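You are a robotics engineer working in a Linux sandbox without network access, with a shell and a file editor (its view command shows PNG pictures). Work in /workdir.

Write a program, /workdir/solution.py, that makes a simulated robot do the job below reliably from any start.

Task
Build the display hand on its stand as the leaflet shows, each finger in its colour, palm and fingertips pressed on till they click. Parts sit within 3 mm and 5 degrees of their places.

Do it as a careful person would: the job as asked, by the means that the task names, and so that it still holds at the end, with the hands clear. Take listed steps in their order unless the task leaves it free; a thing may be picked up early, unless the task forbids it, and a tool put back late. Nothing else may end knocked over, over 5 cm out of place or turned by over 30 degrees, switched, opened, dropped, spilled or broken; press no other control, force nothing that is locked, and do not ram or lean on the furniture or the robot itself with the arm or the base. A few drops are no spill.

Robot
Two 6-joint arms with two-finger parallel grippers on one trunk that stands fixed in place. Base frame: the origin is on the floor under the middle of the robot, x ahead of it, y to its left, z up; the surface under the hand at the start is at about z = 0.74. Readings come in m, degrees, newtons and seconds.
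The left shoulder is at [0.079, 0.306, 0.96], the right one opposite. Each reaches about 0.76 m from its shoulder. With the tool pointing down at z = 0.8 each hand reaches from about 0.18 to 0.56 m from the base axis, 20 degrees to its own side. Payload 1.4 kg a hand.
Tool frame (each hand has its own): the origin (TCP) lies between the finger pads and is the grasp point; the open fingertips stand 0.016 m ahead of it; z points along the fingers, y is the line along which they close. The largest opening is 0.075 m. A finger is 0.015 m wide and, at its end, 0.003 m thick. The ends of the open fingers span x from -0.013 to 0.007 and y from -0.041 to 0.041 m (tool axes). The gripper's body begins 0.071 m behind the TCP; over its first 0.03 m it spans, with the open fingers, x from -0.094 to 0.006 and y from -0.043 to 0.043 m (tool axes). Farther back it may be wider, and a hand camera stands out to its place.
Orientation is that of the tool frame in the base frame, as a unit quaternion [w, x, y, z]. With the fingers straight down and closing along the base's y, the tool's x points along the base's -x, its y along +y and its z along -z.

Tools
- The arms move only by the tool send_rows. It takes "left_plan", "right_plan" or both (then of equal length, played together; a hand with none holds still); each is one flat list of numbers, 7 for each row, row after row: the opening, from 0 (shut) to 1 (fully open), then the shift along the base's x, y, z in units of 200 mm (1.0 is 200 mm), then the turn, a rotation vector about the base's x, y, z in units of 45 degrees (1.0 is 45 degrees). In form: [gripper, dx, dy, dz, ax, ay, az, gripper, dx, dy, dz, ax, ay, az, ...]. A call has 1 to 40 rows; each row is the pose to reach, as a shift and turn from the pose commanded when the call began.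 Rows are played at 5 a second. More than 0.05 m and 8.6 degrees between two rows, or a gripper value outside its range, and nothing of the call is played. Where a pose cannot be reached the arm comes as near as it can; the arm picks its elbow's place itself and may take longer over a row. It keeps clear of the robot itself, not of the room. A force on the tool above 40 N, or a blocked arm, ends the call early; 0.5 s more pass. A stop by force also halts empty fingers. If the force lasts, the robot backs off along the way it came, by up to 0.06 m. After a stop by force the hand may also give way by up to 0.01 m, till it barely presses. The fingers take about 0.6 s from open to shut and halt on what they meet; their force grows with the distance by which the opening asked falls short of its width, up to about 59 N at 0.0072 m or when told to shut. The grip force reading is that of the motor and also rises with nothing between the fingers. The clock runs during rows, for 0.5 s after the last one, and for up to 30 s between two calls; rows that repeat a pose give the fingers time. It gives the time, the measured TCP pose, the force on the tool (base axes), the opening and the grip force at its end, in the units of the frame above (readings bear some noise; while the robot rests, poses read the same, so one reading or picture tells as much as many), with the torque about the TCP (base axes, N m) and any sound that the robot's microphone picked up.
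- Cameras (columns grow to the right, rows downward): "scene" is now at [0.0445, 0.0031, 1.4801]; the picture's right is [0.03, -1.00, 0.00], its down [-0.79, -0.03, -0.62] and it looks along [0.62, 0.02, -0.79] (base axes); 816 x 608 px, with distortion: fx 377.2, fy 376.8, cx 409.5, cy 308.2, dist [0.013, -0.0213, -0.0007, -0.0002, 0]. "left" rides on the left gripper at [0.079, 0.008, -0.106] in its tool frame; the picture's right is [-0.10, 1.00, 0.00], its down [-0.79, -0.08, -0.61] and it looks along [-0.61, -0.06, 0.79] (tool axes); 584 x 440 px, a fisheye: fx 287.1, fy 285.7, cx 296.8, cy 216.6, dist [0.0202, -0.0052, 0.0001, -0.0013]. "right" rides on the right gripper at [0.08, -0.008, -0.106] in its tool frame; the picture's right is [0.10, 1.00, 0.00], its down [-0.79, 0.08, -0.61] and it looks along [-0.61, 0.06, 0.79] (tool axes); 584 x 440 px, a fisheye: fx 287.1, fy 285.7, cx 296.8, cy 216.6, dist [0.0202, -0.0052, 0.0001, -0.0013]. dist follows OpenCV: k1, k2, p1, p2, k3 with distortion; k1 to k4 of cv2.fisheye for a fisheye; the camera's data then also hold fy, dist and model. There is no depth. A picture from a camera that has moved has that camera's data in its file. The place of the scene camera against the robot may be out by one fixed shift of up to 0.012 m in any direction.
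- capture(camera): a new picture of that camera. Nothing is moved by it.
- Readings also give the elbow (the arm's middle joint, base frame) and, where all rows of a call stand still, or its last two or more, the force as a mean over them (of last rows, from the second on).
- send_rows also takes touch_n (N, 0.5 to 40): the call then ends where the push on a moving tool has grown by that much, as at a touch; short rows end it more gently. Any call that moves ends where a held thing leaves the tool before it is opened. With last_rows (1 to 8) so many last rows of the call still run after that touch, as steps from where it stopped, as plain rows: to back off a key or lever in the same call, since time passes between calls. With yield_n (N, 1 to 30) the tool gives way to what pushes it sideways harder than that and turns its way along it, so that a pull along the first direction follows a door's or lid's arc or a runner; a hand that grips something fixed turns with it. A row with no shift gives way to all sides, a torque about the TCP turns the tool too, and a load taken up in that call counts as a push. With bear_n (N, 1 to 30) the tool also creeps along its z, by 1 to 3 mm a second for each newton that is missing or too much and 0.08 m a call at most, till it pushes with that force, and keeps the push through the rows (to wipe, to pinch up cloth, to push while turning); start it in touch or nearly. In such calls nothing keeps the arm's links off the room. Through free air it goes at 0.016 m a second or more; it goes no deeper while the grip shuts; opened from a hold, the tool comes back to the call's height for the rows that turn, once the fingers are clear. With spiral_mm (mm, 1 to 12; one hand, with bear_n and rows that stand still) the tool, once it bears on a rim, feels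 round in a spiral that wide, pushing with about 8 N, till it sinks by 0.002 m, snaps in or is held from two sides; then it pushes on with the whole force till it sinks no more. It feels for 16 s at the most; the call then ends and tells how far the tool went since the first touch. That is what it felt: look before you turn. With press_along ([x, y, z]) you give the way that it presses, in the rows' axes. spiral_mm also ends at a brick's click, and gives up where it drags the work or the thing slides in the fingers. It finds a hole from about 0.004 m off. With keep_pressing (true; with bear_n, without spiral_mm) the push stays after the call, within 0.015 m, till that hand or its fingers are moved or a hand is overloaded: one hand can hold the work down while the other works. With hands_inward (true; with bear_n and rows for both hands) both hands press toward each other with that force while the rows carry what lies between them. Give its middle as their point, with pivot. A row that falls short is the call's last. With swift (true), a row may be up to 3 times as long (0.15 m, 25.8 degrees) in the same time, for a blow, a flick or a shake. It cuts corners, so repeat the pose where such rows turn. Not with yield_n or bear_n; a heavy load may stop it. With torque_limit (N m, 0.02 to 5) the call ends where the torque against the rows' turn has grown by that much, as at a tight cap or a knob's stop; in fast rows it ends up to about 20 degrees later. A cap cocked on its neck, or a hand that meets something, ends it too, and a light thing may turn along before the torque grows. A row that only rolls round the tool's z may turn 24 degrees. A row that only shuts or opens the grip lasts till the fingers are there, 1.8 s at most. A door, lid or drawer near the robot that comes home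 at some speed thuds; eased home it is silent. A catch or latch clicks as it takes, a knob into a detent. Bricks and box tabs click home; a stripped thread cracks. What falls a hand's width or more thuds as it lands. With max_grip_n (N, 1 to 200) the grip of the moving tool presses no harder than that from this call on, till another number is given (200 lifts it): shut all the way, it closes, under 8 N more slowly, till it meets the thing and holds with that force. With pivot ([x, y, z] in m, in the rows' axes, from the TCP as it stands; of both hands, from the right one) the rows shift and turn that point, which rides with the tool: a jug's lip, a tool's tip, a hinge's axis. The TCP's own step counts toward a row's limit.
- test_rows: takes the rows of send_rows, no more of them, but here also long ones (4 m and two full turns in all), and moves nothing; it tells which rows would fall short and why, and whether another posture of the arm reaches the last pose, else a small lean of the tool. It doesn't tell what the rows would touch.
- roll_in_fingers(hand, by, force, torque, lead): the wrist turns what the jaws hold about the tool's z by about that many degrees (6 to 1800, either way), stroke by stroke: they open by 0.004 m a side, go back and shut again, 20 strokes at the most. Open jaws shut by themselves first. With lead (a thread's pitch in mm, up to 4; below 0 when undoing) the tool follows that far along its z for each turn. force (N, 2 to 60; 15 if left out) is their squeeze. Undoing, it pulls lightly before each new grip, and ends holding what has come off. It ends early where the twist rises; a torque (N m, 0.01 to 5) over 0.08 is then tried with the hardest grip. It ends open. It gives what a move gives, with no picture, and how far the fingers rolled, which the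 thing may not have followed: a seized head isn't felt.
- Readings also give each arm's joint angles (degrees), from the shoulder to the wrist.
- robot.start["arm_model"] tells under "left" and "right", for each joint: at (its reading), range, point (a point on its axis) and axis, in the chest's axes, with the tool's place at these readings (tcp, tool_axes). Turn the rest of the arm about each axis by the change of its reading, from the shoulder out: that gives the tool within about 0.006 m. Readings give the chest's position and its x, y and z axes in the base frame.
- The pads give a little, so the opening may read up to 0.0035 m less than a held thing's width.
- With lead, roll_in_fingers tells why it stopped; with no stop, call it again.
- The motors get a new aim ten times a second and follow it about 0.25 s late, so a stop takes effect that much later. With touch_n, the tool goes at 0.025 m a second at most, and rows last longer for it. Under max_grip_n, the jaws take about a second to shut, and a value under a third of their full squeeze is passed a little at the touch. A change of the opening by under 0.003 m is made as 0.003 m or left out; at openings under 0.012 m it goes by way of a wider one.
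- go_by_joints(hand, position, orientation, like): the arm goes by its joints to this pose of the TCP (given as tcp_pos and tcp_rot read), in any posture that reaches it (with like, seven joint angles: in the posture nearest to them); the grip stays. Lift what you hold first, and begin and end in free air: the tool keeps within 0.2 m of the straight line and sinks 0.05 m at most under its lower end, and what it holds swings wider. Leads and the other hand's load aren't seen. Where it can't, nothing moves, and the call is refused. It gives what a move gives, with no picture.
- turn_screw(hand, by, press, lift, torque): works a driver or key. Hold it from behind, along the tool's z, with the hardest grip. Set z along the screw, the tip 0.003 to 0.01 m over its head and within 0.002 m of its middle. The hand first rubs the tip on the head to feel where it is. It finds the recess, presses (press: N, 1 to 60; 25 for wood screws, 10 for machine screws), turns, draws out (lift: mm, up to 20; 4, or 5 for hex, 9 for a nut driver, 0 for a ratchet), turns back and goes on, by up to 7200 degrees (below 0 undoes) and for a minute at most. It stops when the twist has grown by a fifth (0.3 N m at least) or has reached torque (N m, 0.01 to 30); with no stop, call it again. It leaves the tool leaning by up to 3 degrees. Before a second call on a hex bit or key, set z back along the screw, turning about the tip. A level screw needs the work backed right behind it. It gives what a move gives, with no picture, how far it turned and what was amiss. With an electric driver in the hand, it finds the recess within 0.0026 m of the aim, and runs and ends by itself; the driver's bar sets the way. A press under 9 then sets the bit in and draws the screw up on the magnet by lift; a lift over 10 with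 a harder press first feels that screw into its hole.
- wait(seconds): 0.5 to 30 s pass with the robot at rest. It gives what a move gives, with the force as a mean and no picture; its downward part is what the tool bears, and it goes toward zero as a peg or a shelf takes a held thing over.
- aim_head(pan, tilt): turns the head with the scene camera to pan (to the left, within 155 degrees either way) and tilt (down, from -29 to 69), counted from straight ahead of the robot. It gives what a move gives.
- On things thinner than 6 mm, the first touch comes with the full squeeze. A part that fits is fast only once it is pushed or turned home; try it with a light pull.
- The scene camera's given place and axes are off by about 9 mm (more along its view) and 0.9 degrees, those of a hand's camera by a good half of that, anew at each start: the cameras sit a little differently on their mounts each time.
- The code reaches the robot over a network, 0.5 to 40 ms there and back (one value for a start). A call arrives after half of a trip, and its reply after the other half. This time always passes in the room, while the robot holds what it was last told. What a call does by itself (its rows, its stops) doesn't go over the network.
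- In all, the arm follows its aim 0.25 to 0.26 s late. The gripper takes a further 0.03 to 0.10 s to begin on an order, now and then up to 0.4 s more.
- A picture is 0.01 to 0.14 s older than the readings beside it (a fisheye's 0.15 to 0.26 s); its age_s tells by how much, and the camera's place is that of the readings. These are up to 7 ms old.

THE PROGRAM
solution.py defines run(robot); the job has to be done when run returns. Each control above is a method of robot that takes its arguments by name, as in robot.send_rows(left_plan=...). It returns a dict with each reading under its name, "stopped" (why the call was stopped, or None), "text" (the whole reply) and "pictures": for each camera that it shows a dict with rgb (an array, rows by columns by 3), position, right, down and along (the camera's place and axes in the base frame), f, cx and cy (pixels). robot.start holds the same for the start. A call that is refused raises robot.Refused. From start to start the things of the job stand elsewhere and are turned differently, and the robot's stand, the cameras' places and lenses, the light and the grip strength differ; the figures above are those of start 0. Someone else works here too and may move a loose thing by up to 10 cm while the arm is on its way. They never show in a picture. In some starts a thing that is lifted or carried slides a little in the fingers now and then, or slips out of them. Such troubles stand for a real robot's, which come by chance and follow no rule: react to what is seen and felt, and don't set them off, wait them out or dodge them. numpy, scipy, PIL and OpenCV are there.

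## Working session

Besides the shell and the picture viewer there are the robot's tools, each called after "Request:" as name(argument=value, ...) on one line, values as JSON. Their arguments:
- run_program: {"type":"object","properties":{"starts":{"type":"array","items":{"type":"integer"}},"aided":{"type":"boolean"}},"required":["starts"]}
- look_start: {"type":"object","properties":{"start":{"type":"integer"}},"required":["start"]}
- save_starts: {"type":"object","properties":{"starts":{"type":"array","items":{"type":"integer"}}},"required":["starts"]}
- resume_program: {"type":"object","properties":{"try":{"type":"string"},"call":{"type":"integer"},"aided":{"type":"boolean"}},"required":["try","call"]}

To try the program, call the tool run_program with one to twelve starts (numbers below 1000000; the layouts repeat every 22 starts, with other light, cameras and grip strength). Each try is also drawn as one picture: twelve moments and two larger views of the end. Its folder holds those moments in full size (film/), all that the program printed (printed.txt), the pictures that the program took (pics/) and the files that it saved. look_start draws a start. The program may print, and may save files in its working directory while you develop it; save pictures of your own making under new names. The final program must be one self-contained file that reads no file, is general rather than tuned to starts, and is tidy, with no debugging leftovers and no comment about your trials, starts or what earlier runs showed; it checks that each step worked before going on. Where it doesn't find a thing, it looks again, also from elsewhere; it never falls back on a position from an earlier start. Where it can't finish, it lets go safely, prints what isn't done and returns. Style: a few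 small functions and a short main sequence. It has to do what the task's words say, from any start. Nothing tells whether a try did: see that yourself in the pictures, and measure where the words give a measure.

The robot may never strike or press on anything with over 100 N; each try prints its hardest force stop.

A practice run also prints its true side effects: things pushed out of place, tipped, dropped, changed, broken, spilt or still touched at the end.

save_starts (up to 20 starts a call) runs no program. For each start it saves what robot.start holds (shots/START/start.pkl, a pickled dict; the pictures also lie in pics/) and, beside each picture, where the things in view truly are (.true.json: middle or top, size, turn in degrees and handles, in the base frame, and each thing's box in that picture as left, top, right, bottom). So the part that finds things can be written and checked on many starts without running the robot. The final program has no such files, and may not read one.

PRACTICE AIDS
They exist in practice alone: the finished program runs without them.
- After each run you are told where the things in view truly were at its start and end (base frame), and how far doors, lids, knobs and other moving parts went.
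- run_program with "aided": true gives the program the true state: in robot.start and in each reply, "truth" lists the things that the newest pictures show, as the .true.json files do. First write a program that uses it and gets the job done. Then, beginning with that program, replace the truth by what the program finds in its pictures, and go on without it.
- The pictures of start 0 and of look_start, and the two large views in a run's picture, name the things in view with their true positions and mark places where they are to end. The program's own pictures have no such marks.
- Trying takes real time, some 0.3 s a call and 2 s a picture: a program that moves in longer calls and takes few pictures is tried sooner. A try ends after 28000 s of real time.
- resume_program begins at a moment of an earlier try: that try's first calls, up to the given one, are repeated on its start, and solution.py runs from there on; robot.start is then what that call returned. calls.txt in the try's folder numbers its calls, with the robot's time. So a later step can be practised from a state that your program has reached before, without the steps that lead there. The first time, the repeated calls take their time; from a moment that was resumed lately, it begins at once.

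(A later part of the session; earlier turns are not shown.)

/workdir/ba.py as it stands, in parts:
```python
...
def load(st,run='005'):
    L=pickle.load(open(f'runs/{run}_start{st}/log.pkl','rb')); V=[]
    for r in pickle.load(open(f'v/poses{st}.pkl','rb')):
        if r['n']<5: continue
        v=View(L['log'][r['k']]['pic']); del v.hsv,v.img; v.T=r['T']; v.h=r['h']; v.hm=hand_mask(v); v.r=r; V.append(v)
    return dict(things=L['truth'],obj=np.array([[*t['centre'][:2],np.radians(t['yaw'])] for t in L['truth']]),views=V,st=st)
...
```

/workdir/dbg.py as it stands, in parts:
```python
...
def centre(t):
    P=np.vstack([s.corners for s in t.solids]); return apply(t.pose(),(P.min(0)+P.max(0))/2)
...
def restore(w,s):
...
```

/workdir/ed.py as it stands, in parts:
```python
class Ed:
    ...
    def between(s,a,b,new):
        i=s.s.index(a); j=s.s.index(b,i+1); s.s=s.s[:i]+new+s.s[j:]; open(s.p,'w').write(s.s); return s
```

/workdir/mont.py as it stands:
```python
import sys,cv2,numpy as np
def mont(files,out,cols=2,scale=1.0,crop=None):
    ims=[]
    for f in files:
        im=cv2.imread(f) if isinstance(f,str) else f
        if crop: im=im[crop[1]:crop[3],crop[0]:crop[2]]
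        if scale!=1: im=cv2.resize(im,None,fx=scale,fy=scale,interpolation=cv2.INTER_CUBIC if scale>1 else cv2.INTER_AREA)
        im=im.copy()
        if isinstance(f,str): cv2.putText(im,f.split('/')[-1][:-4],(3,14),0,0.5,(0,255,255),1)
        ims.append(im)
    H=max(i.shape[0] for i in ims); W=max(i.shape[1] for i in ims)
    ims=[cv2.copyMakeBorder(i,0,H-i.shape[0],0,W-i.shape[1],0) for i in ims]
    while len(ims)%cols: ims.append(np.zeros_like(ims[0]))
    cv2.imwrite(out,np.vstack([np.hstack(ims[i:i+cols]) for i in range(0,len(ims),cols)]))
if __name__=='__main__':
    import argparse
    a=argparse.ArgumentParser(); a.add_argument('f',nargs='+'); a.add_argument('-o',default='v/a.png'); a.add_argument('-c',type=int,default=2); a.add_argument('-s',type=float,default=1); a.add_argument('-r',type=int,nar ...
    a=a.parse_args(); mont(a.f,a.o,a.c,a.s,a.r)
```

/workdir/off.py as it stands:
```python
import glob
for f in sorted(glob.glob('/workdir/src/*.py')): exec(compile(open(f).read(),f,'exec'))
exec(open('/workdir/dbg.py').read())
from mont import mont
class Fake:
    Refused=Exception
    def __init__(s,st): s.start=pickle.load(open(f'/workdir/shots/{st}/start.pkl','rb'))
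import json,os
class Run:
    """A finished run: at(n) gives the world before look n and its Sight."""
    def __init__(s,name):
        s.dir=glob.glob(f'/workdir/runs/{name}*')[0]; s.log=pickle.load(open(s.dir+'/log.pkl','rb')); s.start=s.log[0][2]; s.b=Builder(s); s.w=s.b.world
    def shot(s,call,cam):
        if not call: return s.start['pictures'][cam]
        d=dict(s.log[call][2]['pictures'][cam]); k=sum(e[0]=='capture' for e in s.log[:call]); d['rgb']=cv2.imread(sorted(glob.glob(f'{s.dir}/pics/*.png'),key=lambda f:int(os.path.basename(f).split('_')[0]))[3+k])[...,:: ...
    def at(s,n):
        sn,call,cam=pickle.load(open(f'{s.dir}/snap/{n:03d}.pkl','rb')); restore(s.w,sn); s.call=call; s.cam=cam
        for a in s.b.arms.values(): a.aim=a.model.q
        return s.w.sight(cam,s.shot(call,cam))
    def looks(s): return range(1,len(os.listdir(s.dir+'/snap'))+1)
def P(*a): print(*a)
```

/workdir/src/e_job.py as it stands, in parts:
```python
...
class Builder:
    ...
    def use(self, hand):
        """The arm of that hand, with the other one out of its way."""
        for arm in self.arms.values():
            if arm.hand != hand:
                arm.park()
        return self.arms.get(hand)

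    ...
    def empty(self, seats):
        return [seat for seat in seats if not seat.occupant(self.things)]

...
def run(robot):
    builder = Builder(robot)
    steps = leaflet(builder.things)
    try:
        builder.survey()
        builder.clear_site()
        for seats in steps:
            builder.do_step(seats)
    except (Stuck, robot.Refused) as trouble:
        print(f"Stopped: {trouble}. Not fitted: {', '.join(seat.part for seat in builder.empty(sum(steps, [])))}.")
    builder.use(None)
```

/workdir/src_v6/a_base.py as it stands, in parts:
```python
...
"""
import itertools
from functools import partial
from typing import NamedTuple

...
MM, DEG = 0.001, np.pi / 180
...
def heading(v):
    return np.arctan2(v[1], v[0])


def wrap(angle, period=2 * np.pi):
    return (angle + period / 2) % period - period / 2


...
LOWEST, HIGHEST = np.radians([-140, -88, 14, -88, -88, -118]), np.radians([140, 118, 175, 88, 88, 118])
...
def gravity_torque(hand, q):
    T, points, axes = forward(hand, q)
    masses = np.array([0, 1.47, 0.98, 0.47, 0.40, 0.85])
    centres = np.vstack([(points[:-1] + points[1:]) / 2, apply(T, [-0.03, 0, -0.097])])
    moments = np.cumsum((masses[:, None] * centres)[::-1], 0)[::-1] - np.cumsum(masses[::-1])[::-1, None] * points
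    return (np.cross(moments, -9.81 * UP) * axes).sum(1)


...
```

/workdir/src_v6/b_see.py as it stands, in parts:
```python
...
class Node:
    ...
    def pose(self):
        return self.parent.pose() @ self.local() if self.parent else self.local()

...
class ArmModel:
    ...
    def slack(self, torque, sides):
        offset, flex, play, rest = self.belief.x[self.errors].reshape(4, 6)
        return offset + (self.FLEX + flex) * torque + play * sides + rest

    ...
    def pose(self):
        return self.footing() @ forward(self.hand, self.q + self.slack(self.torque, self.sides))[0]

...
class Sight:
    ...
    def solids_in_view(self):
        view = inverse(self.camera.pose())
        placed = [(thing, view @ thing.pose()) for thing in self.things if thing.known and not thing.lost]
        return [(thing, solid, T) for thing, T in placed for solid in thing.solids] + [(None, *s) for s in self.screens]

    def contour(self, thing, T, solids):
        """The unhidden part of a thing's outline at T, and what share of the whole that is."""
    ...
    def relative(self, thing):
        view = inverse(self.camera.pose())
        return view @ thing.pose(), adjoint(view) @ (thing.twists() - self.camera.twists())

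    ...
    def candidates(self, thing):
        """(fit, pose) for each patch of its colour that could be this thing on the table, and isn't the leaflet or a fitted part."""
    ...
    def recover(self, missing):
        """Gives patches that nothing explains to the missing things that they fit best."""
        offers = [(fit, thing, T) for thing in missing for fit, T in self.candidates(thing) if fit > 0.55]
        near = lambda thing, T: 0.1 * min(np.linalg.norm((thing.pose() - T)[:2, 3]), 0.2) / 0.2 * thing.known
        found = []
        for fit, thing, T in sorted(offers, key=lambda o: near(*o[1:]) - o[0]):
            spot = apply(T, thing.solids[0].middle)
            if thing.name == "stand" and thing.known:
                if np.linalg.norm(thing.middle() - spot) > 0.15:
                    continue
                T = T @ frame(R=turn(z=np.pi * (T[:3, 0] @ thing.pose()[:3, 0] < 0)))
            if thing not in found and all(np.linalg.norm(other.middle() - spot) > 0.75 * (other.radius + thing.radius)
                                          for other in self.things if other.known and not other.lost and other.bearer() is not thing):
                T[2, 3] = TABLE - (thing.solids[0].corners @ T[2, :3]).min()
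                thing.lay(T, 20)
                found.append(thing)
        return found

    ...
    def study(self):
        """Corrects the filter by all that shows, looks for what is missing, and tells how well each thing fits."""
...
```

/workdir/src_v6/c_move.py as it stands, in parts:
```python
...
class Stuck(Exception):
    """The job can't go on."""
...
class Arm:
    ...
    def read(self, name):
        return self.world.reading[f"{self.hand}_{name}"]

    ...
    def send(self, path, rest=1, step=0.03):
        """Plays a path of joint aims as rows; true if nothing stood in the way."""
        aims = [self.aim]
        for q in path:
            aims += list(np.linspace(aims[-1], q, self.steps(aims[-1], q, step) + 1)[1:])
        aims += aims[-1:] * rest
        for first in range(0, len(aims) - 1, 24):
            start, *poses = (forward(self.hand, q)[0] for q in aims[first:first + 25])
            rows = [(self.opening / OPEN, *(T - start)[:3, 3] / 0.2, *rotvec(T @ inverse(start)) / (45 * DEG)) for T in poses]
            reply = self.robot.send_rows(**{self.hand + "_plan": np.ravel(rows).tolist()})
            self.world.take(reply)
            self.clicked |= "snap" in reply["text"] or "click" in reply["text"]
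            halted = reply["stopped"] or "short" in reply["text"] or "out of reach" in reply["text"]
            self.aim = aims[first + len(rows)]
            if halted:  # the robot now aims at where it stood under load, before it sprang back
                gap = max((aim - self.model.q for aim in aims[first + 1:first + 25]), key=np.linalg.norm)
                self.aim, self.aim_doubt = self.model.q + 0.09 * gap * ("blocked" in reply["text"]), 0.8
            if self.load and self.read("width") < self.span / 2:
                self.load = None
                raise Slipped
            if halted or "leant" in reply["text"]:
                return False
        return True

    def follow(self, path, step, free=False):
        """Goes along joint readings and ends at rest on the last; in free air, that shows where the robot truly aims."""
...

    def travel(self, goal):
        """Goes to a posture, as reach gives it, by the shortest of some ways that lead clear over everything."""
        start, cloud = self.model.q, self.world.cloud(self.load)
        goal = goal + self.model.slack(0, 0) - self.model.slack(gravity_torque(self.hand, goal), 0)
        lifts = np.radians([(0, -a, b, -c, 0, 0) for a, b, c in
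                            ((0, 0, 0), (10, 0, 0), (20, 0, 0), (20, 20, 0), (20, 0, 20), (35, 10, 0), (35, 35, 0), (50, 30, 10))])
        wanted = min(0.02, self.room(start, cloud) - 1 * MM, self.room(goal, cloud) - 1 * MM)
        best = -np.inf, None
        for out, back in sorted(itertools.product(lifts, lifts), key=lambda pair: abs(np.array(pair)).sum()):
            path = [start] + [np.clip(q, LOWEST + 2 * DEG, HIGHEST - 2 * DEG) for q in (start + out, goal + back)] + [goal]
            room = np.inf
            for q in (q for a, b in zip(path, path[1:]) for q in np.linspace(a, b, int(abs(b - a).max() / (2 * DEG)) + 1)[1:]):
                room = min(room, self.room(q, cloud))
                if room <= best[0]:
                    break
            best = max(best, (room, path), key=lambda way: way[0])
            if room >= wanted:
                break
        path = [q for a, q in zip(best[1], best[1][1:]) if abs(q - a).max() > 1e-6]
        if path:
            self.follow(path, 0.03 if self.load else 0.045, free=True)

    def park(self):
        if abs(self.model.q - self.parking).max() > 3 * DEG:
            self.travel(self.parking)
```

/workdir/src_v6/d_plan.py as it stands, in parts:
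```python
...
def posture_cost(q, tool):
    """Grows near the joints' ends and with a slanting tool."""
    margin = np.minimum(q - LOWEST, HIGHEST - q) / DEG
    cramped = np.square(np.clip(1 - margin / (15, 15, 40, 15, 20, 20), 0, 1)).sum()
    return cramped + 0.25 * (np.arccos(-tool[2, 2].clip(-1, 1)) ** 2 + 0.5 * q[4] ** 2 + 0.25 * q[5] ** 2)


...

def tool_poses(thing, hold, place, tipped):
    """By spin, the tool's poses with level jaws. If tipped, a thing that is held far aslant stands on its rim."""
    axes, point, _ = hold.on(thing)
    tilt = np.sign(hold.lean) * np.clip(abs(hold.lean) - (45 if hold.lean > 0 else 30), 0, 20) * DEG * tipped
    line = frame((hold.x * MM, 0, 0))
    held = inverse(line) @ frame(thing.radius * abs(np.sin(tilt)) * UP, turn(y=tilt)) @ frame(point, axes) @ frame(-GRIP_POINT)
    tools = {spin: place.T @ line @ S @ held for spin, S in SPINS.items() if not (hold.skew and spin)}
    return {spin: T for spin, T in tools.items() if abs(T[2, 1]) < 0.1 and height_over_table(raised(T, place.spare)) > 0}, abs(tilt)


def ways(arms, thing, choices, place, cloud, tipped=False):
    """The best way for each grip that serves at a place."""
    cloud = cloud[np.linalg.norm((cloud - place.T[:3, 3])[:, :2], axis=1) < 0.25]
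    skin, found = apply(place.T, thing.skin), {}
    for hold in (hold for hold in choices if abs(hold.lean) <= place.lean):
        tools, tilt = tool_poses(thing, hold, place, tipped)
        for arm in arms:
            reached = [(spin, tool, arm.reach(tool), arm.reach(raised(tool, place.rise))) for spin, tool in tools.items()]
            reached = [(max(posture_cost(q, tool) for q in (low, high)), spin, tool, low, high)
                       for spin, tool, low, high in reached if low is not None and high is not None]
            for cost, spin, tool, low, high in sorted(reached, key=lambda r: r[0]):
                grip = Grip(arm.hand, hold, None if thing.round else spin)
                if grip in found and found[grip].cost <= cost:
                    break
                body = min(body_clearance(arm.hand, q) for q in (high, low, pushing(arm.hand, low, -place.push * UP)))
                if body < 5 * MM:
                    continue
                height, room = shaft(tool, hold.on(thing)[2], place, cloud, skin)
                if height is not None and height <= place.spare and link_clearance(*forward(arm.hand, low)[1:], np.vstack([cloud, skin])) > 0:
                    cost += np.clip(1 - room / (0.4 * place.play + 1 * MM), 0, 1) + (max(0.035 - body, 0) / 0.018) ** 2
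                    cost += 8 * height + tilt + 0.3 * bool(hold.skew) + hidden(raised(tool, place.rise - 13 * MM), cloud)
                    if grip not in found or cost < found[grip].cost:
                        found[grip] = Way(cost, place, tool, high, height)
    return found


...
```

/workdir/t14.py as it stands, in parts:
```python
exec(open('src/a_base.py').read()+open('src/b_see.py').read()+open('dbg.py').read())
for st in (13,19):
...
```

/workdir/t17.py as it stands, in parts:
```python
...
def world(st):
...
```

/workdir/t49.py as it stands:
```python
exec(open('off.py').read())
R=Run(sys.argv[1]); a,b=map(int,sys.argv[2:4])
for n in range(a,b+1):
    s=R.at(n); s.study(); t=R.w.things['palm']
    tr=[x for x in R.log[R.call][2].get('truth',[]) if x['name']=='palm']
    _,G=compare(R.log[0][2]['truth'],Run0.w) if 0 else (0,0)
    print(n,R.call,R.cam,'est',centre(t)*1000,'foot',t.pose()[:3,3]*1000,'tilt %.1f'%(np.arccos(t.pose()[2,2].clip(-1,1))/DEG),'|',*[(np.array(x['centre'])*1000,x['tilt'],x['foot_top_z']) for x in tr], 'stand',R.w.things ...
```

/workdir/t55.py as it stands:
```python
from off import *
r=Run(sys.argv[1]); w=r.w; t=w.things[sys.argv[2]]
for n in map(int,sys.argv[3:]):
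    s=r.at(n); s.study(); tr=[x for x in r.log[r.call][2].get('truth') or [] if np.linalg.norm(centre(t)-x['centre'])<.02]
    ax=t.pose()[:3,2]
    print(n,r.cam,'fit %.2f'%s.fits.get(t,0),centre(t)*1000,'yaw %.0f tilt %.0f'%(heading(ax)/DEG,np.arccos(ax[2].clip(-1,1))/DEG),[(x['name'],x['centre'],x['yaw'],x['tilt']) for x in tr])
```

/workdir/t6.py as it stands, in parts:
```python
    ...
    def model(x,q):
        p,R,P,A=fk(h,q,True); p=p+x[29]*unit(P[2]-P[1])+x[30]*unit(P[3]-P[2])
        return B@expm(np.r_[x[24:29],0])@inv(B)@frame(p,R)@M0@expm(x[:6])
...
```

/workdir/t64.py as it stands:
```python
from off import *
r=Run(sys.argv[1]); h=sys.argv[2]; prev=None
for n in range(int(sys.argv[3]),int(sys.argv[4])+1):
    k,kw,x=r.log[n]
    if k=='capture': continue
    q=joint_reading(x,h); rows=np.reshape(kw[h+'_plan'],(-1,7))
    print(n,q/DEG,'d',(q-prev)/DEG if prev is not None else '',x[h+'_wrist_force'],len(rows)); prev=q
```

View /workdir/v/a.png

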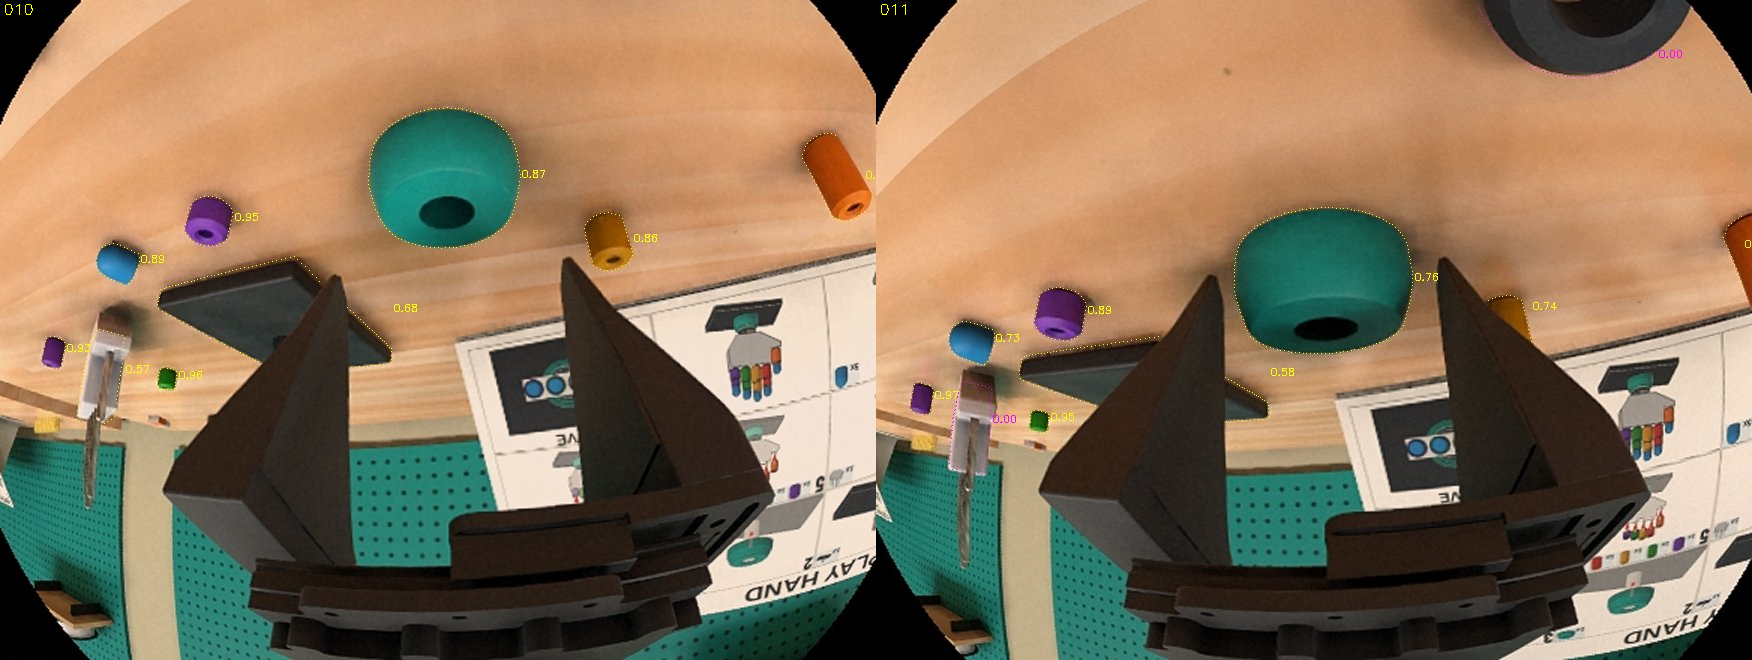

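```bash
cd /workdir && python3 - <<'E'
from ed import Ed
e=Ed('src/b_see.py')
e('''        offers = [(fit, thing, T) for thing in missing for fit, T in self.candidates(thing) if fit > 0.55]
''','''        offers = [(fit, thing, T) for thing in missing for fit, T in self.candidates(thing)
                  if fit > (0.72 if self.picture.fisheye and not thing.round else 0.55)]
''')
e=Ed('src/c_move.py')
e('''        aims += aims[-1:] * rest
''','''        aims += aims[-1:] * rest * (6 if aims[-1][2] < 55 * DEG else 1)  # a stretched arm is slow to settle
''')
e.between('    def travel(self, goal):','    def park','''    def route(self, goal):
        """The shortest of some ways to a posture that lead clear over everything."""
        start, cloud = self.model.q, self.world.cloud(self.load)
        lifts = np.radians([(0, -a, b, -c, 0, 0) for a, b, c in
                            ((0, 0, 0), (10, 0, 0), (20, 0, 0), (20, 20, 0), (20, 0, 20), (35, 10, 0), (35, 35, 0), (50, 30, 10))])
        wanted = min(0.02, self.room(start, cloud) - 1 * MM, self.room(goal, cloud) - 1 * MM)
        best = -np.inf, None
        for out, back in sorted(itertools.product(lifts, lifts), key=lambda pair: abs(np.array(pair)).sum()):
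            path = [start] + [np.clip(q, LOWEST + 2 * DEG, HIGHEST - 2 * DEG) for q in (start + out, goal + back)] + [goal]
            room = np.inf
            for q in (q for a, b in zip(path, path[1:]) for q in np.linspace(a, b, int(abs(b - a).max() / (2 * DEG)) + 1)[1:]):
                room = min(room, self.room(q, cloud))
                if room <= best[0]:
                    break
            best = max(best, (room, path), key=lambda way: way[0])
            if room >= wanted:
                break
        return [q for a, q in zip(best[1], best[1][1:]) if abs(q - a).max() > 1e-6] or [goal]

    def travel(self, goal):
        """Goes through free air to a posture as reach gives it."""
        goal = goal + self.model.slack(0, 0) - self.model.slack(gravity_torque(self.hand, goal), 0)
        for _ in range(3):
            if self.follow(self.route(goal), 0.03 if self.load else 0.045, free=True) or abs(self.model.q - goal).max() < 8 * DEG:
                return
        raise Stuck(f"the {self.hand} arm's way is blocked")

''')
e=Ed('src/d_plan.py')
e('''    return {spin: T for spin, T in tools.items()''','''    return {spin: T for spin, T in tools.items()''')
e('''            reached = [(max(posture_cost(q, tool) for q in (low, high)), spin, tool, low, high)
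''','''            reached = [(max(posture_cost(q, tool) for q in (low, high)) + edge_on(thing, spin), spin, tool, low, high)
''')
e('''def tool_poses(''','''def edge_on(thing, spin):
    """The cost of a spin at which the hand camera sees little of the palm's face."""
    return 0 if thing.round else 0.3 * np.cos(spin * DEG) ** 8


def tool_poses(''')
e=Ed('src/e_job.py')
e('''    builder.use(None)''' if 0 else '''builder.empty(sum(steps, [])))}.")
    builder.use(None)''','''builder.empty(sum(steps, [])))}.")
    with suppress(Stuck, robot.Refused):
        builder.use(None)''')
e=Ed('src/a_base.py')
e('''import itertools
''','''import itertools
from contextlib import suppress
''')
E
./mk.sh; grep -h 'MOVE' runs/036_start{44,46,49,58}/out.txt | wc -l; for d in runs/036_*; do grep -B7 'NOT TAKEN' $d/out.txt | sed 's/  */ /g' | cut -c1-130 | awk -v D=$(basename $d) '/^MOVE/{buf=""} {buf=buf"\n"$0} /NOT TAKEN/{print D buf; buf=""}'; done
```

```text
92
036_start44
MOVE fingertip 2 l130/60 stop[ 0.34 -0.15]lying cost 1.2 1.1 h 0 from [ 0.59 -0.03] call 20
 look 10 call 24 l 8 min 0.46 d 2.2 0.29
 look 11 call 26 l 6 min 0.53 d 1.1 0.10 lost ['palm', 'fingertip 2']
 look 12 call 27 s 13 min 0.78 d 0.0 0.00 lost ['fingertip 2']
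 nudge [1.77 1.83 1.24] rot 0.5
 look 13 call 33 l 9 min 0.55 d 0.8 0.08
 NOT TAKEN width 0.0
036_start44
MOVE fingertip 2 r130/240 stop[ 0.44 -0.21]lying cost 1.1 1.2 h 0 from [ 0.64 -0.07] call 33
 look 14 call 38 r 1 min 0.86 d 2.2 0.28
 look 15 call 40 r 1 min 0.85 d 0.8 0.10
 nudge [24.26 26.51 23.88 9.13 7.15 6.63] rot 16.1
 look 16 call 48 r 2 min 0.75 d 2.1 0.34
 NOT TAKEN width 0
036_start46
MOVE long yellow segment l20 seat -12 cost 0.0 0.3 h 0 from [ 0.46 -0.03] call 160
 look 57 call 164 l 5 min 0.77 d 1.0 0.10
 NOT TAKEN width 0.0194
036_start46
MOVE long yellow segment l10 seat -12 cost 0.0 0.2 h 15 from [0.47 0.04] call 164
 look 58 call 166 l 9 min 0.84 d 0.4 0.10
 NOT TAKEN width 0.0194
036_start49
MOVE long green segment l30 seat 12 cost 0.2 0.2 h 0 from [0.34 0.28] call 188
 look 63 call 192 l 5 min 0.84 d 0.7 0.13
 NOT TAKEN width 0.0198
036_start49
MOVE long green segment l30 seat 12 cost 0.3 0.2 h 0 from [0.3 0.33] call 192
 look 64 call 194 l 6 min 0.64 d 0.6 0.15
 NOT TAKEN width 0.0198
036_start56
MOVE long green segment l30 seat 12 cost 0.2 0.3 h 0 from [0.32 0.42] call 268
 look 92 call 270 l 3 min 0.88 d 0.7 0.18
 NOT TAKEN width 0.0189
036_start58
MOVE palm l80 stop[0.42 0.49]up cost 1.0 0.9 h 0 from [ 0.65 -0.17] call 81
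 look 30 call 85 l 0 min 0.00 d 0.0 0.00
 look 31 call 86 s 10 min 0.82 d 0.0 0.00
 look 32 call 87 l 0 min 0.00 d 0.0 0.00
 NOT TAKEN width 0.0526
036_start58
MOVE palm l80 stop[0.42 0.49]up cost 1.0 0.9 h 0 from [ 0.65 -0.17] call 87
 look 33 call 89 l 0 min 0.00 d 0.0 0.00
 look 34 call 90 s 10 min 0.87 d 0.0 0.00
 look 35 call 91 l 0 min 0.00 d 0.0 0.00
 NOT TAKEN width 0.0526
036_start58
MOVE long orange segment r40 seat -62 cost 0.1 0.3 h 14 from [ 0.39 -0.06] call 172
 look 63 call 174 r 12 min 0.57 d 1.3 0.40
 NOT TAKEN width 0.036
036_start58
MOVE long orange segment r40 seat -62 cost 0.1 0.3 h 14 from [ 0.39 -0.07] call 174
 look 64 call 176 r 12 min 0.66 d 0.5 0.19
 NOT TAKEN width 0.036
```

```bash
cd /workdir && d=runs/036_start44; sed -n '/^MOVE fingertip 2 l130/,+34p' $d/out.txt | sed 's/  */ /g' | cut -c1-140 | grep -v look; OMP_NUM_THREADS=1 python3 t64.py 036_start44 right 37 50;  OMP_NUM_THREADS=1 python3 t55.py 036_start44 'fingertip 2' 9 10 11 12 13 14 15 16; python3 mont.py $d/see/010.jpg $d/see/011.jpg $d/see/013.jpg $d/see/014.jpg $d/see/015.jpg $d/see/016.jpg -c 3 -s 0.7 -o v/a.png
```

```text
MOVE fingertip 2 l130/60 stop[ 0.34 -0.15]lying cost 1.2 1.1 h 0 from [ 0.59 -0.03] call 20
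 nudge [1.77 1.83 1.24] rot 0.5
 NOT TAKEN width 0.0
 NOW fingertip 2 [ 0.64 -0.07 0.75] [-0.05 -1. 0. ] 
 true fingertip 2 [506. 138. 749.] yaw -61.0 tilt 90 z [740. 758.] | est-true [ 135.43 -208.29 -0.13] tilt 90.0
MOVE fingertip 2 r130/240 stop[ 0.44 -0.21]lying cost 1.1 1.2 h 0 from [ 0.64 -0.07] call 33
 nudge [24.26 26.51 23.88 9.13 7.15 6.63] rot 16.1
 NOT TAKEN width 0
 NOW fingertip 2 [ 0.64 -0.07 0.75] [-0.07 -1. 0. ] 
 true fingertip 2 [506. 138. 749.] yaw -61.0 tilt 90 z [740. 758.] | est-true [ 135.57 -208.55 -0.15] tilt 90.0
MOVE fingertip 2 r130/240 stop[ 0.44 -0.21]lying cost 1.2 1.2 h 0 from [ 0.64 -0.07] call 48
 nudge [1.7 1.6 0.33] rot 1.0
 took width 0.0221
 NOW fingertip 2 [ 0.44 -0.23 0.75] [-0. -1. 0.] 
 true fingertip 2 [442. 131. 749.] yaw 160.0 tilt 90 z [740. 758.] | est-true [ -3. -356.16 -0.14] tilt 90.0
MOVE cuff r0 seat 0 cost 0.1 0.3 h 0 from [ 0.33 -0. ] call 63
 nudge [1.73 4.07 1.44] rot 0.7
 took width 0.052
37 [22.62 62.72 55.8  22.09 -0.61 -3.5 ] d  [-5.7, -2.7, 1.7] 4
39 [22.72 65.87 57.77 14.38 -0.11 -2.8 ] d [ 0.1   3.15  1.97 -7.71  0.5   0.7 ] [-0.2, 0.6, 2.7] 5
41 [23.01 65.22 60.29 10.39  0.4  -2.9 ] d [ 0.29 -0.66  2.53 -3.99  0.5  -0.1 ] [2.1, 1.4, 3.8] 2
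42 [23.44 64.36 62.68  8.46  1.22 -2.3 ] d [ 0.43 -0.86  2.38 -1.93  0.82  0.59] [0.7, 2.0, 4.9] 2
43 [21.91 66.5  62.6   7.8  -2.7  -2.3 ] d [-1.52  2.13 -0.07 -0.66 -3.92  0.01] [-2.8, -0.8, 7.1] 2
44 [ 19.29  66.63  62.48   7.78 -11.69  -2.3 ] d [-2.62  0.14 -0.12 -0.03 -8.99 -0.  ] [-2.0, 0.7, 3.1] 3
45 [ 17.53  67.03  62.49   6.99 -17.8   -2.1 ] d [-1.77  0.39  0.01 -0.79 -6.11  0.2 ] [-1.0, 0.8, 2.8] 2
46 [ 17.54  67.03  62.5    6.99 -17.7   -2.1 ] d [0.02 0.01 0.01 0.   0.1  0.  ] [-1.4, 0.2, 3.1] 2
47 [ 17.21  62.29  61.46  12.87 -17.8   -2.1 ] d [-0.33 -4.75 -1.04  5.88 -0.1  -0.  ] [-0.7, 0.3, -1.4] 7
49 [22.56 62.47 56.57 22.44  0.21 -1.8 ] d [ 5.35  0.19 -4.89  9.57 18.01  0.3 ] [-3.1, -1.3, 0.1] 8
9 right fit 0.00 [591.24 -32.08 748.87] yaw 2 tilt 90 []
10 left fit 0.71 [591.03 -32.06 748.86] yaw 4 tilt 90 []
11 left fit 0.00 [591.13 -32.19 748.88] yaw 4 tilt 90 []
12 scene fit 0.00 [591.43 -32.35 748.88] yaw 4 tilt 90 []
13 left fit 0.87 [641.69 -70.82 748.87] yaw -93 tilt 90 []
14 right fit 0.86 [641.47 -70.39 748.86] yaw -94 tilt 90 [('fingertip', [0.634, -0.065, 0.748], 0.0, 93)]
15 right fit 0.85 [641.46 -70.47 748.86] yaw -95 tilt 90 [('fingertip', [0.634, -0.065, 0.748], 0.0, 93)]
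16 right fit 0.75 [641.57 -70.55 748.85] yaw -94 tilt 90 []
```

View /workdir/v/a.png

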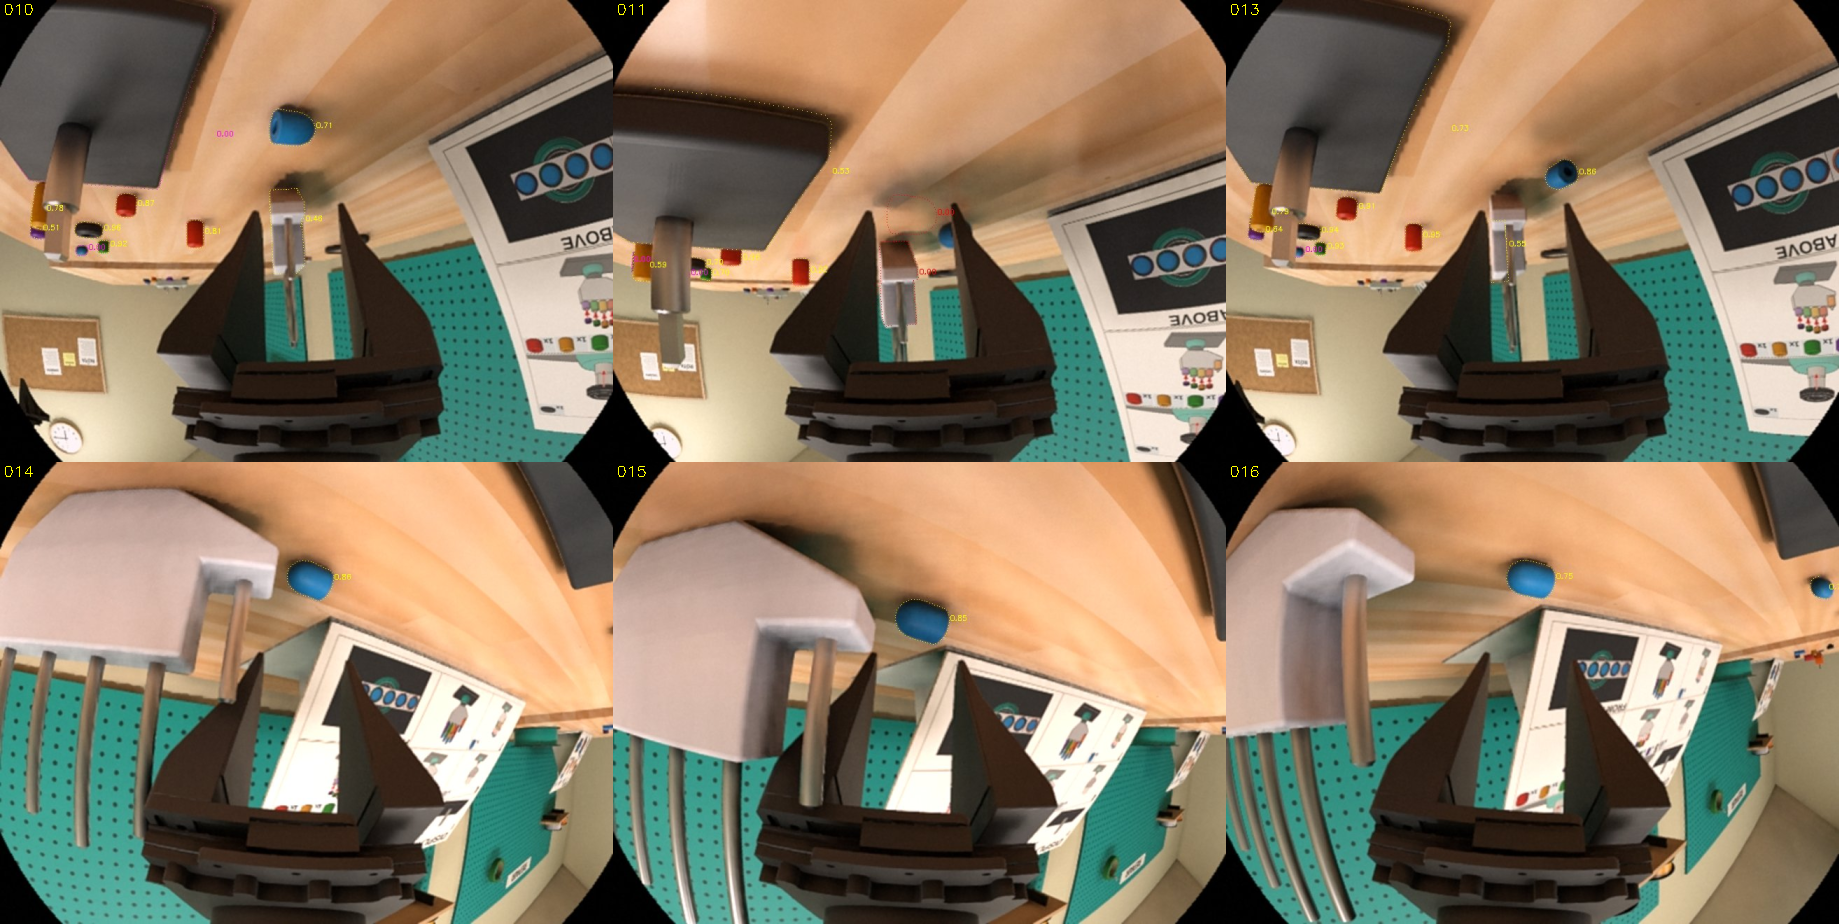

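```bash
cd /workdir && OMP_NUM_THREADS=1 python3 t49.py 036_start44 9 22 | cut -c1-150; cat > t67.py <<'E'
exec(open('off.py').read())
import re
# palm / stand estimates that are far from the truth, from the snapshots
for d in sorted(sum([glob.glob(f'runs/{a}_*') for a in sys.argv[1:]],[])):
    R=Run(os.path.basename(d)); bad={}; tr={}; k=0
    for n in R.looks():
        sn,call,cam=pickle.load(open(f'{R.dir}/snap/{n:03d}.pkl','rb')); restore(R.w,sn)
        prev=dict(tr)
        for e in R.log[k:call+1]:
            for x in e[2].get('truth') or []: tr[x['name']]=x
        k=call
        for a,b in(('palm','palm'),('stand','hand stand'),('cuff','cuff'),('wrist ring','wrist ring')):
            t=R.w.things[a]
            if t.known and b in tr and t.parent is None and not t.lost and n>2:
                e=np.linalg.norm((centre(t)-tr[b]['centre'])[:2])/MM; y=abs(wrap(heading(t.pose()[:3,0])-tr[b]['yaw']*DEG))/DEG if a=='palm' else 0
                if e>32 or y>15: bad.setdefault(a,[]).append((n,round(e),round(y)))
    if bad: print(d,{a:(v[0],v[-1][0],len(v)) for a,v in bad.items()})
E
OMP_NUM_THREADS=1 python3 t67.py 034 035 036
```

```text
9 20 right est [ 637.17 -155.21  809.01] foot [ 641.64 -166.89  740.01] tilt 0.0 | (array([ 629., -149.,  809.]), 0, [0.74, 0.879]) stand [483.25 -47.
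10 24 left est [ 636.33 -155.26  809.06] foot [ 640.78 -166.94  740.06] tilt 0.0 | (array([ 629., -149.,  809.]), 0, [0.74, 0.879]) stand [483.05 -47.
11 26 left est [ 636.35 -155.35  809.06] foot [ 640.79 -167.03  740.06] tilt 0.0 | (array([ 629., -149.,  809.]), 0, [0.74, 0.879]) stand [483.03 -47.
12 27 scene est [ 637.41 -156.41  809.  ] foot [ 642.04 -168.02  740.  ] tilt 0.0 | (array([ 629., -149.,  809.]), 0, [0.74, 0.879]) stand [483.28 -47
13 33 left est [ 637.46 -156.56  809.  ] foot [ 642.08 -168.17  740.  ] tilt 0.0 | (array([ 629., -149.,  809.]), 0, [0.74, 0.879]) stand [483.35 -47.
14 38 right est [ 675.48 -268.37  809.  ] foot [ 670.32 -256.98  740.  ] tilt 0.0 | (array([ 629., -149.,  809.]), 0, [0.74, 0.879]) stand [483.19 -47
15 40 right est [ 675.48 -268.46  809.  ] foot [ 670.32 -257.07  740.  ] tilt 0.0 | (array([ 627., -152.,  809.]), 0, [0.74, 0.879]) stand [483.16 -47
16 48 right est [ 675.64 -268.54  809.  ] foot [ 670.47 -257.16  740.  ] tilt 0.0 | (array([ 637., -178.,  809.]), 0, [0.74, 0.879]) stand [483.2  -47
17 50 right est [ 675.69 -268.53  809.  ] foot [ 670.53 -257.15  740.  ] tilt 0.0 | (array([ 637., -178.,  809.]), 0, [0.74, 0.879]) stand [483.23 -47
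18 52 right est [ 675.71 -268.56  809.  ] foot [ 670.54 -257.18  740.  ] tilt 0.0 | (array([ 637., -178.,  809.]), 0, [0.74, 0.879]) stand [483.24 -47
19 57 right est [ 675.71 -268.57  809.  ] foot [ 670.54 -257.18  740.  ] tilt 0.0 | (array([ 637., -178.,  809.]), 0, [0.74, 0.879]) stand [483.24 -47
20 59 right est [ 648.28 -182.74  809.02] foot [ 657.75 -190.9   740.02] tilt 0.0 | (array([ 637., -178.,  809.]), 0, [0.74, 0.879]) stand [483.21 -47
21 63 right est [ 648.72 -182.31  809.04] foot [ 658.16 -190.51  740.04] tilt 0.0 | (array([ 637., -178.,  809.]), 0, [0.74, 0.879]) stand [483.36 -47
22 65 right est [ 648.77 -182.4   809.04] foot [ 658.2  -190.6   740.04] tilt 0.0 | (array([ 637., -178.,  809.]), 0, [0.74, 0.879]) stand [483.44 -47
runs/034_start16 {'stand': ((164, 47, 0), 179, 4)}
runs/034_start26 {'wrist ring': ((26, 38, 0), 28, 2)}
runs/035_start34 {'palm': ((11, 66, 179), 14, 4)}
runs/035_start37 {'palm': ((3, 36, 1), 4, 2), 'wrist ring': ((3, 38, 0), 6, 3)}
runs/035_start39 {'palm': ((16, 36, 3), 18, 3)}
runs/035_start40 {'palm': ((3, 36, 1), 5, 3), 'stand': ((10, 63, 0), 18, 9)}
runs/036_start44 {'palm': ((14, 128, 177), 20, 7)}
runs/036_start56 {'palm': ((11, 67, 179), 21, 11)}
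```

```bash
cd /workdir && python3 - <<'E'
from ed import Ed
e=Ed('src/c_move.py')
e('''        """Goes straight to a true tool pose, slowing toward the end."""''','''        """Goes straight to a true tool pose, slowing toward the end; true if it gets there."""''')
e('''and self.follow(path, 1.5 * step) and len(path) == len(shares)''','''and self.follow(path, 1.5 * step) and np.linalg.norm((T - self.pose())[:3, 3]) < 15 * MM''')
E
cat > t68.py <<'E'
exec(open('off.py').read())
# for hand looks with the palm loose and in view: what recover would offer if it were lost
import random
for d in sorted(sum([glob.glob(f'runs/{a}*') for a in sys.argv[1:]],[])):
    R=Run(os.path.basename(d)); out=[]
    for n in R.looks():
        if n<2: continue
        s=R.at(n); t=R.w.things['palm']
        if t.parent is not None: break
        T0=t.pose()
        if R.cam=='scene' or not t.known: continue
        X,uv,_,sh=s.contour(t,s.relative(t)[0],s.solids_in_view())
        if sh<.5: continue
        f=s.study(); t.lost=True
        c=sorted(s.candidates(t),key=lambda c:-c[0])[:1]
        for fit,T in c:
            if fit>.5: out.append('%d:%.2f%s'%(n,fit,'' if np.linalg.norm((T-T0)[:3,3])<.012 and T[:3,0]@T0[:3,0]>.9 else '!%d'%(np.linalg.norm((T-T0)[:3,3])/MM)))
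    print(d[5:],*out,flush=True)
E
(OMP_NUM_THREADS=1 timeout 560 python3 t68.py 035 > /tmp/a.txt 2>&1 &) ; OMP_NUM_THREADS=1 timeout 560 python3 t68.py 036 > /tmp/b.txt 2>&1; sleep 15; cat /tmp/a.txt /tmp/b.txt
```

```text
035_start16 4:0.75 7:0.91 8:0.86 13:0.79 16:0.88 17:0.57!6 24:0.80
035_start23 2:0.71!676 3:0.72 7:0.77 8:0.69 9:0.77 13:0.80 14:0.88 21:0.63!402 22:0.59 24:0.57!16 31:0.64 33:0.90
035_start25 2:0.73 3:0.68 6:0.82 7:0.80 8:0.80 9:0.81 18:0.74 19:0.69 20:0.70 21:0.71 26:0.69 27:0.69 28:0.68 29:0.75 32:0.81
035_start31 3:0.83 4:0.78 6:0.66 7:0.83 18:0.82 19:0.81 20:0.70 21:0.80 22:0.83 23:0.82 24:0.81 25:0.89 26:0.82 27:0.75 28:0.74
035_start34 2:0.73 3:0.81 6:0.89 7:0.84 8:0.82 10:0.66!55 12:0.65!15 20:0.79!11 22:0.79!8 28:0.79 29:0.69
035_start35 7:0.87 8:0.85 10:0.91 11:0.87 12:0.92 18:0.85 19:0.80 20:0.81 21:0.80 26:0.83 27:0.90 28:0.87 29:0.87 30:0.85 31:0.79 32:0.78
035_start36 2:0.81 7:0.86 8:0.81 13:0.80 14:0.80 20:0.55!23 21:0.60!2 29:0.91
035_start37 4:0.85 7:0.92 8:0.85 10:0.70 12:0.61 17:0.61!24 18:0.83 19:0.82 20:0.79 21:0.80 22:0.81 23:0.77 27:0.95 28:0.97 29:0.94 30:0.96 31:0.58!26
035_start38 4:0.76 7:0.88 8:0.85 13:0.85 14:0.83 15:0.83 16:0.85 17:0.86 26:0.76 29:0.79
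035_start39 2:0.75 6:0.91 7:0.88 8:0.87 9:0.91 15:0.56!30 16:0.52 17:0.51 18:0.72!21 19:0.65!13 20:0.60!15 21:0.68!14 22:0.82 30:0.89 31:0.63 32:0.78
035_start40 2:0.72!15 7:0.90 8:0.85 23:0.81 24:0.85 25:0.84 31:0.77 32:0.71
035_start60 4:0.75 7:0.89 8:0.87 13:0.75 14:0.73 15:0.74 16:0.72 17:0.87 25:0.79
036_start44 2:0.71 7:0.88 8:0.87 10:0.56!45 13:0.53!83 20:0.82!67 21:0.87 37:0.51!16 39:0.75
036_start46 2:0.67 3:0.71 6:0.86 7:0.80 8:0.78 9:0.83 17:0.84 26:0.78 29:0.77 30:0.78
036_start49 4:0.91 7:0.69 8:0.80 13:0.81 14:0.79 15:0.83 16:0.77 17:0.64 23:0.51!22 24:0.82 25:0.77
036_start53 3:0.86 4:0.81 6:0.68 7:0.59!14 17:0.86 18:0.88 19:0.84 20:0.86 25:0.83 26:0.78 27:0.67
036_start56 2:0.78 3:0.79 6:0.58 7:0.81 8:0.87 10:0.60!54 12:0.66!13 13:0.51!45 19:0.50!38 22:0.63!30 24:0.64!29 30:0.94!2 32:0.84
036_start57 2:0.90 7:0.83 8:0.82 12:0.86 18:0.82 19:0.78 20:0.76 21:0.83 22:0.65 26:0.82 30:0.84 31:0.75 32:0.85
036_start58 2:0.78 7:0.86 8:0.78 17:0.64 19:0.65 21:0.57!41 29:0.94
036_start59 4:0.86 7:0.83 8:0.80 10:0.70 12:0.67 18:0.75 19:0.77 20:0.78 21:0.80 22:0.84 23:0.52!15 26:0.92 29:0.63!1 30:0.61!4
036_start63 4:0.88 7:0.81 8:0.84 10:0.89 12:0.90 14:0.87 27:0.87 30:0.67!27 31:0.82 32:0.84 33:0.88 34:0.84 35:0.89 36:0.65
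036_start64 2:0.71 6:0.80 7:0.86 8:0.73 17:0.69 18:0.80 19:0.79 20:0.80 21:0.82 22:0.78 24:0.82 26:0.70 27:0.74 28:0.68
036_start65 2:0.78 4:0.72 7:0.90 8:0.87 12:0.85
036_start82 4:0.75 7:0.93 8:0.87 13:0.78 14:0.80!8 15:0.72!9 16:0.79 17:0.88 18:0.54!39 25:0.81
```

```bash
cd /workdir && sed -i 's/if fit > (0.72 if self.picture.fisheye/if fit > (0.8 if self.picture.fisheye/' src/b_see.py && ./mk.sh
```

```text
(no output)
```

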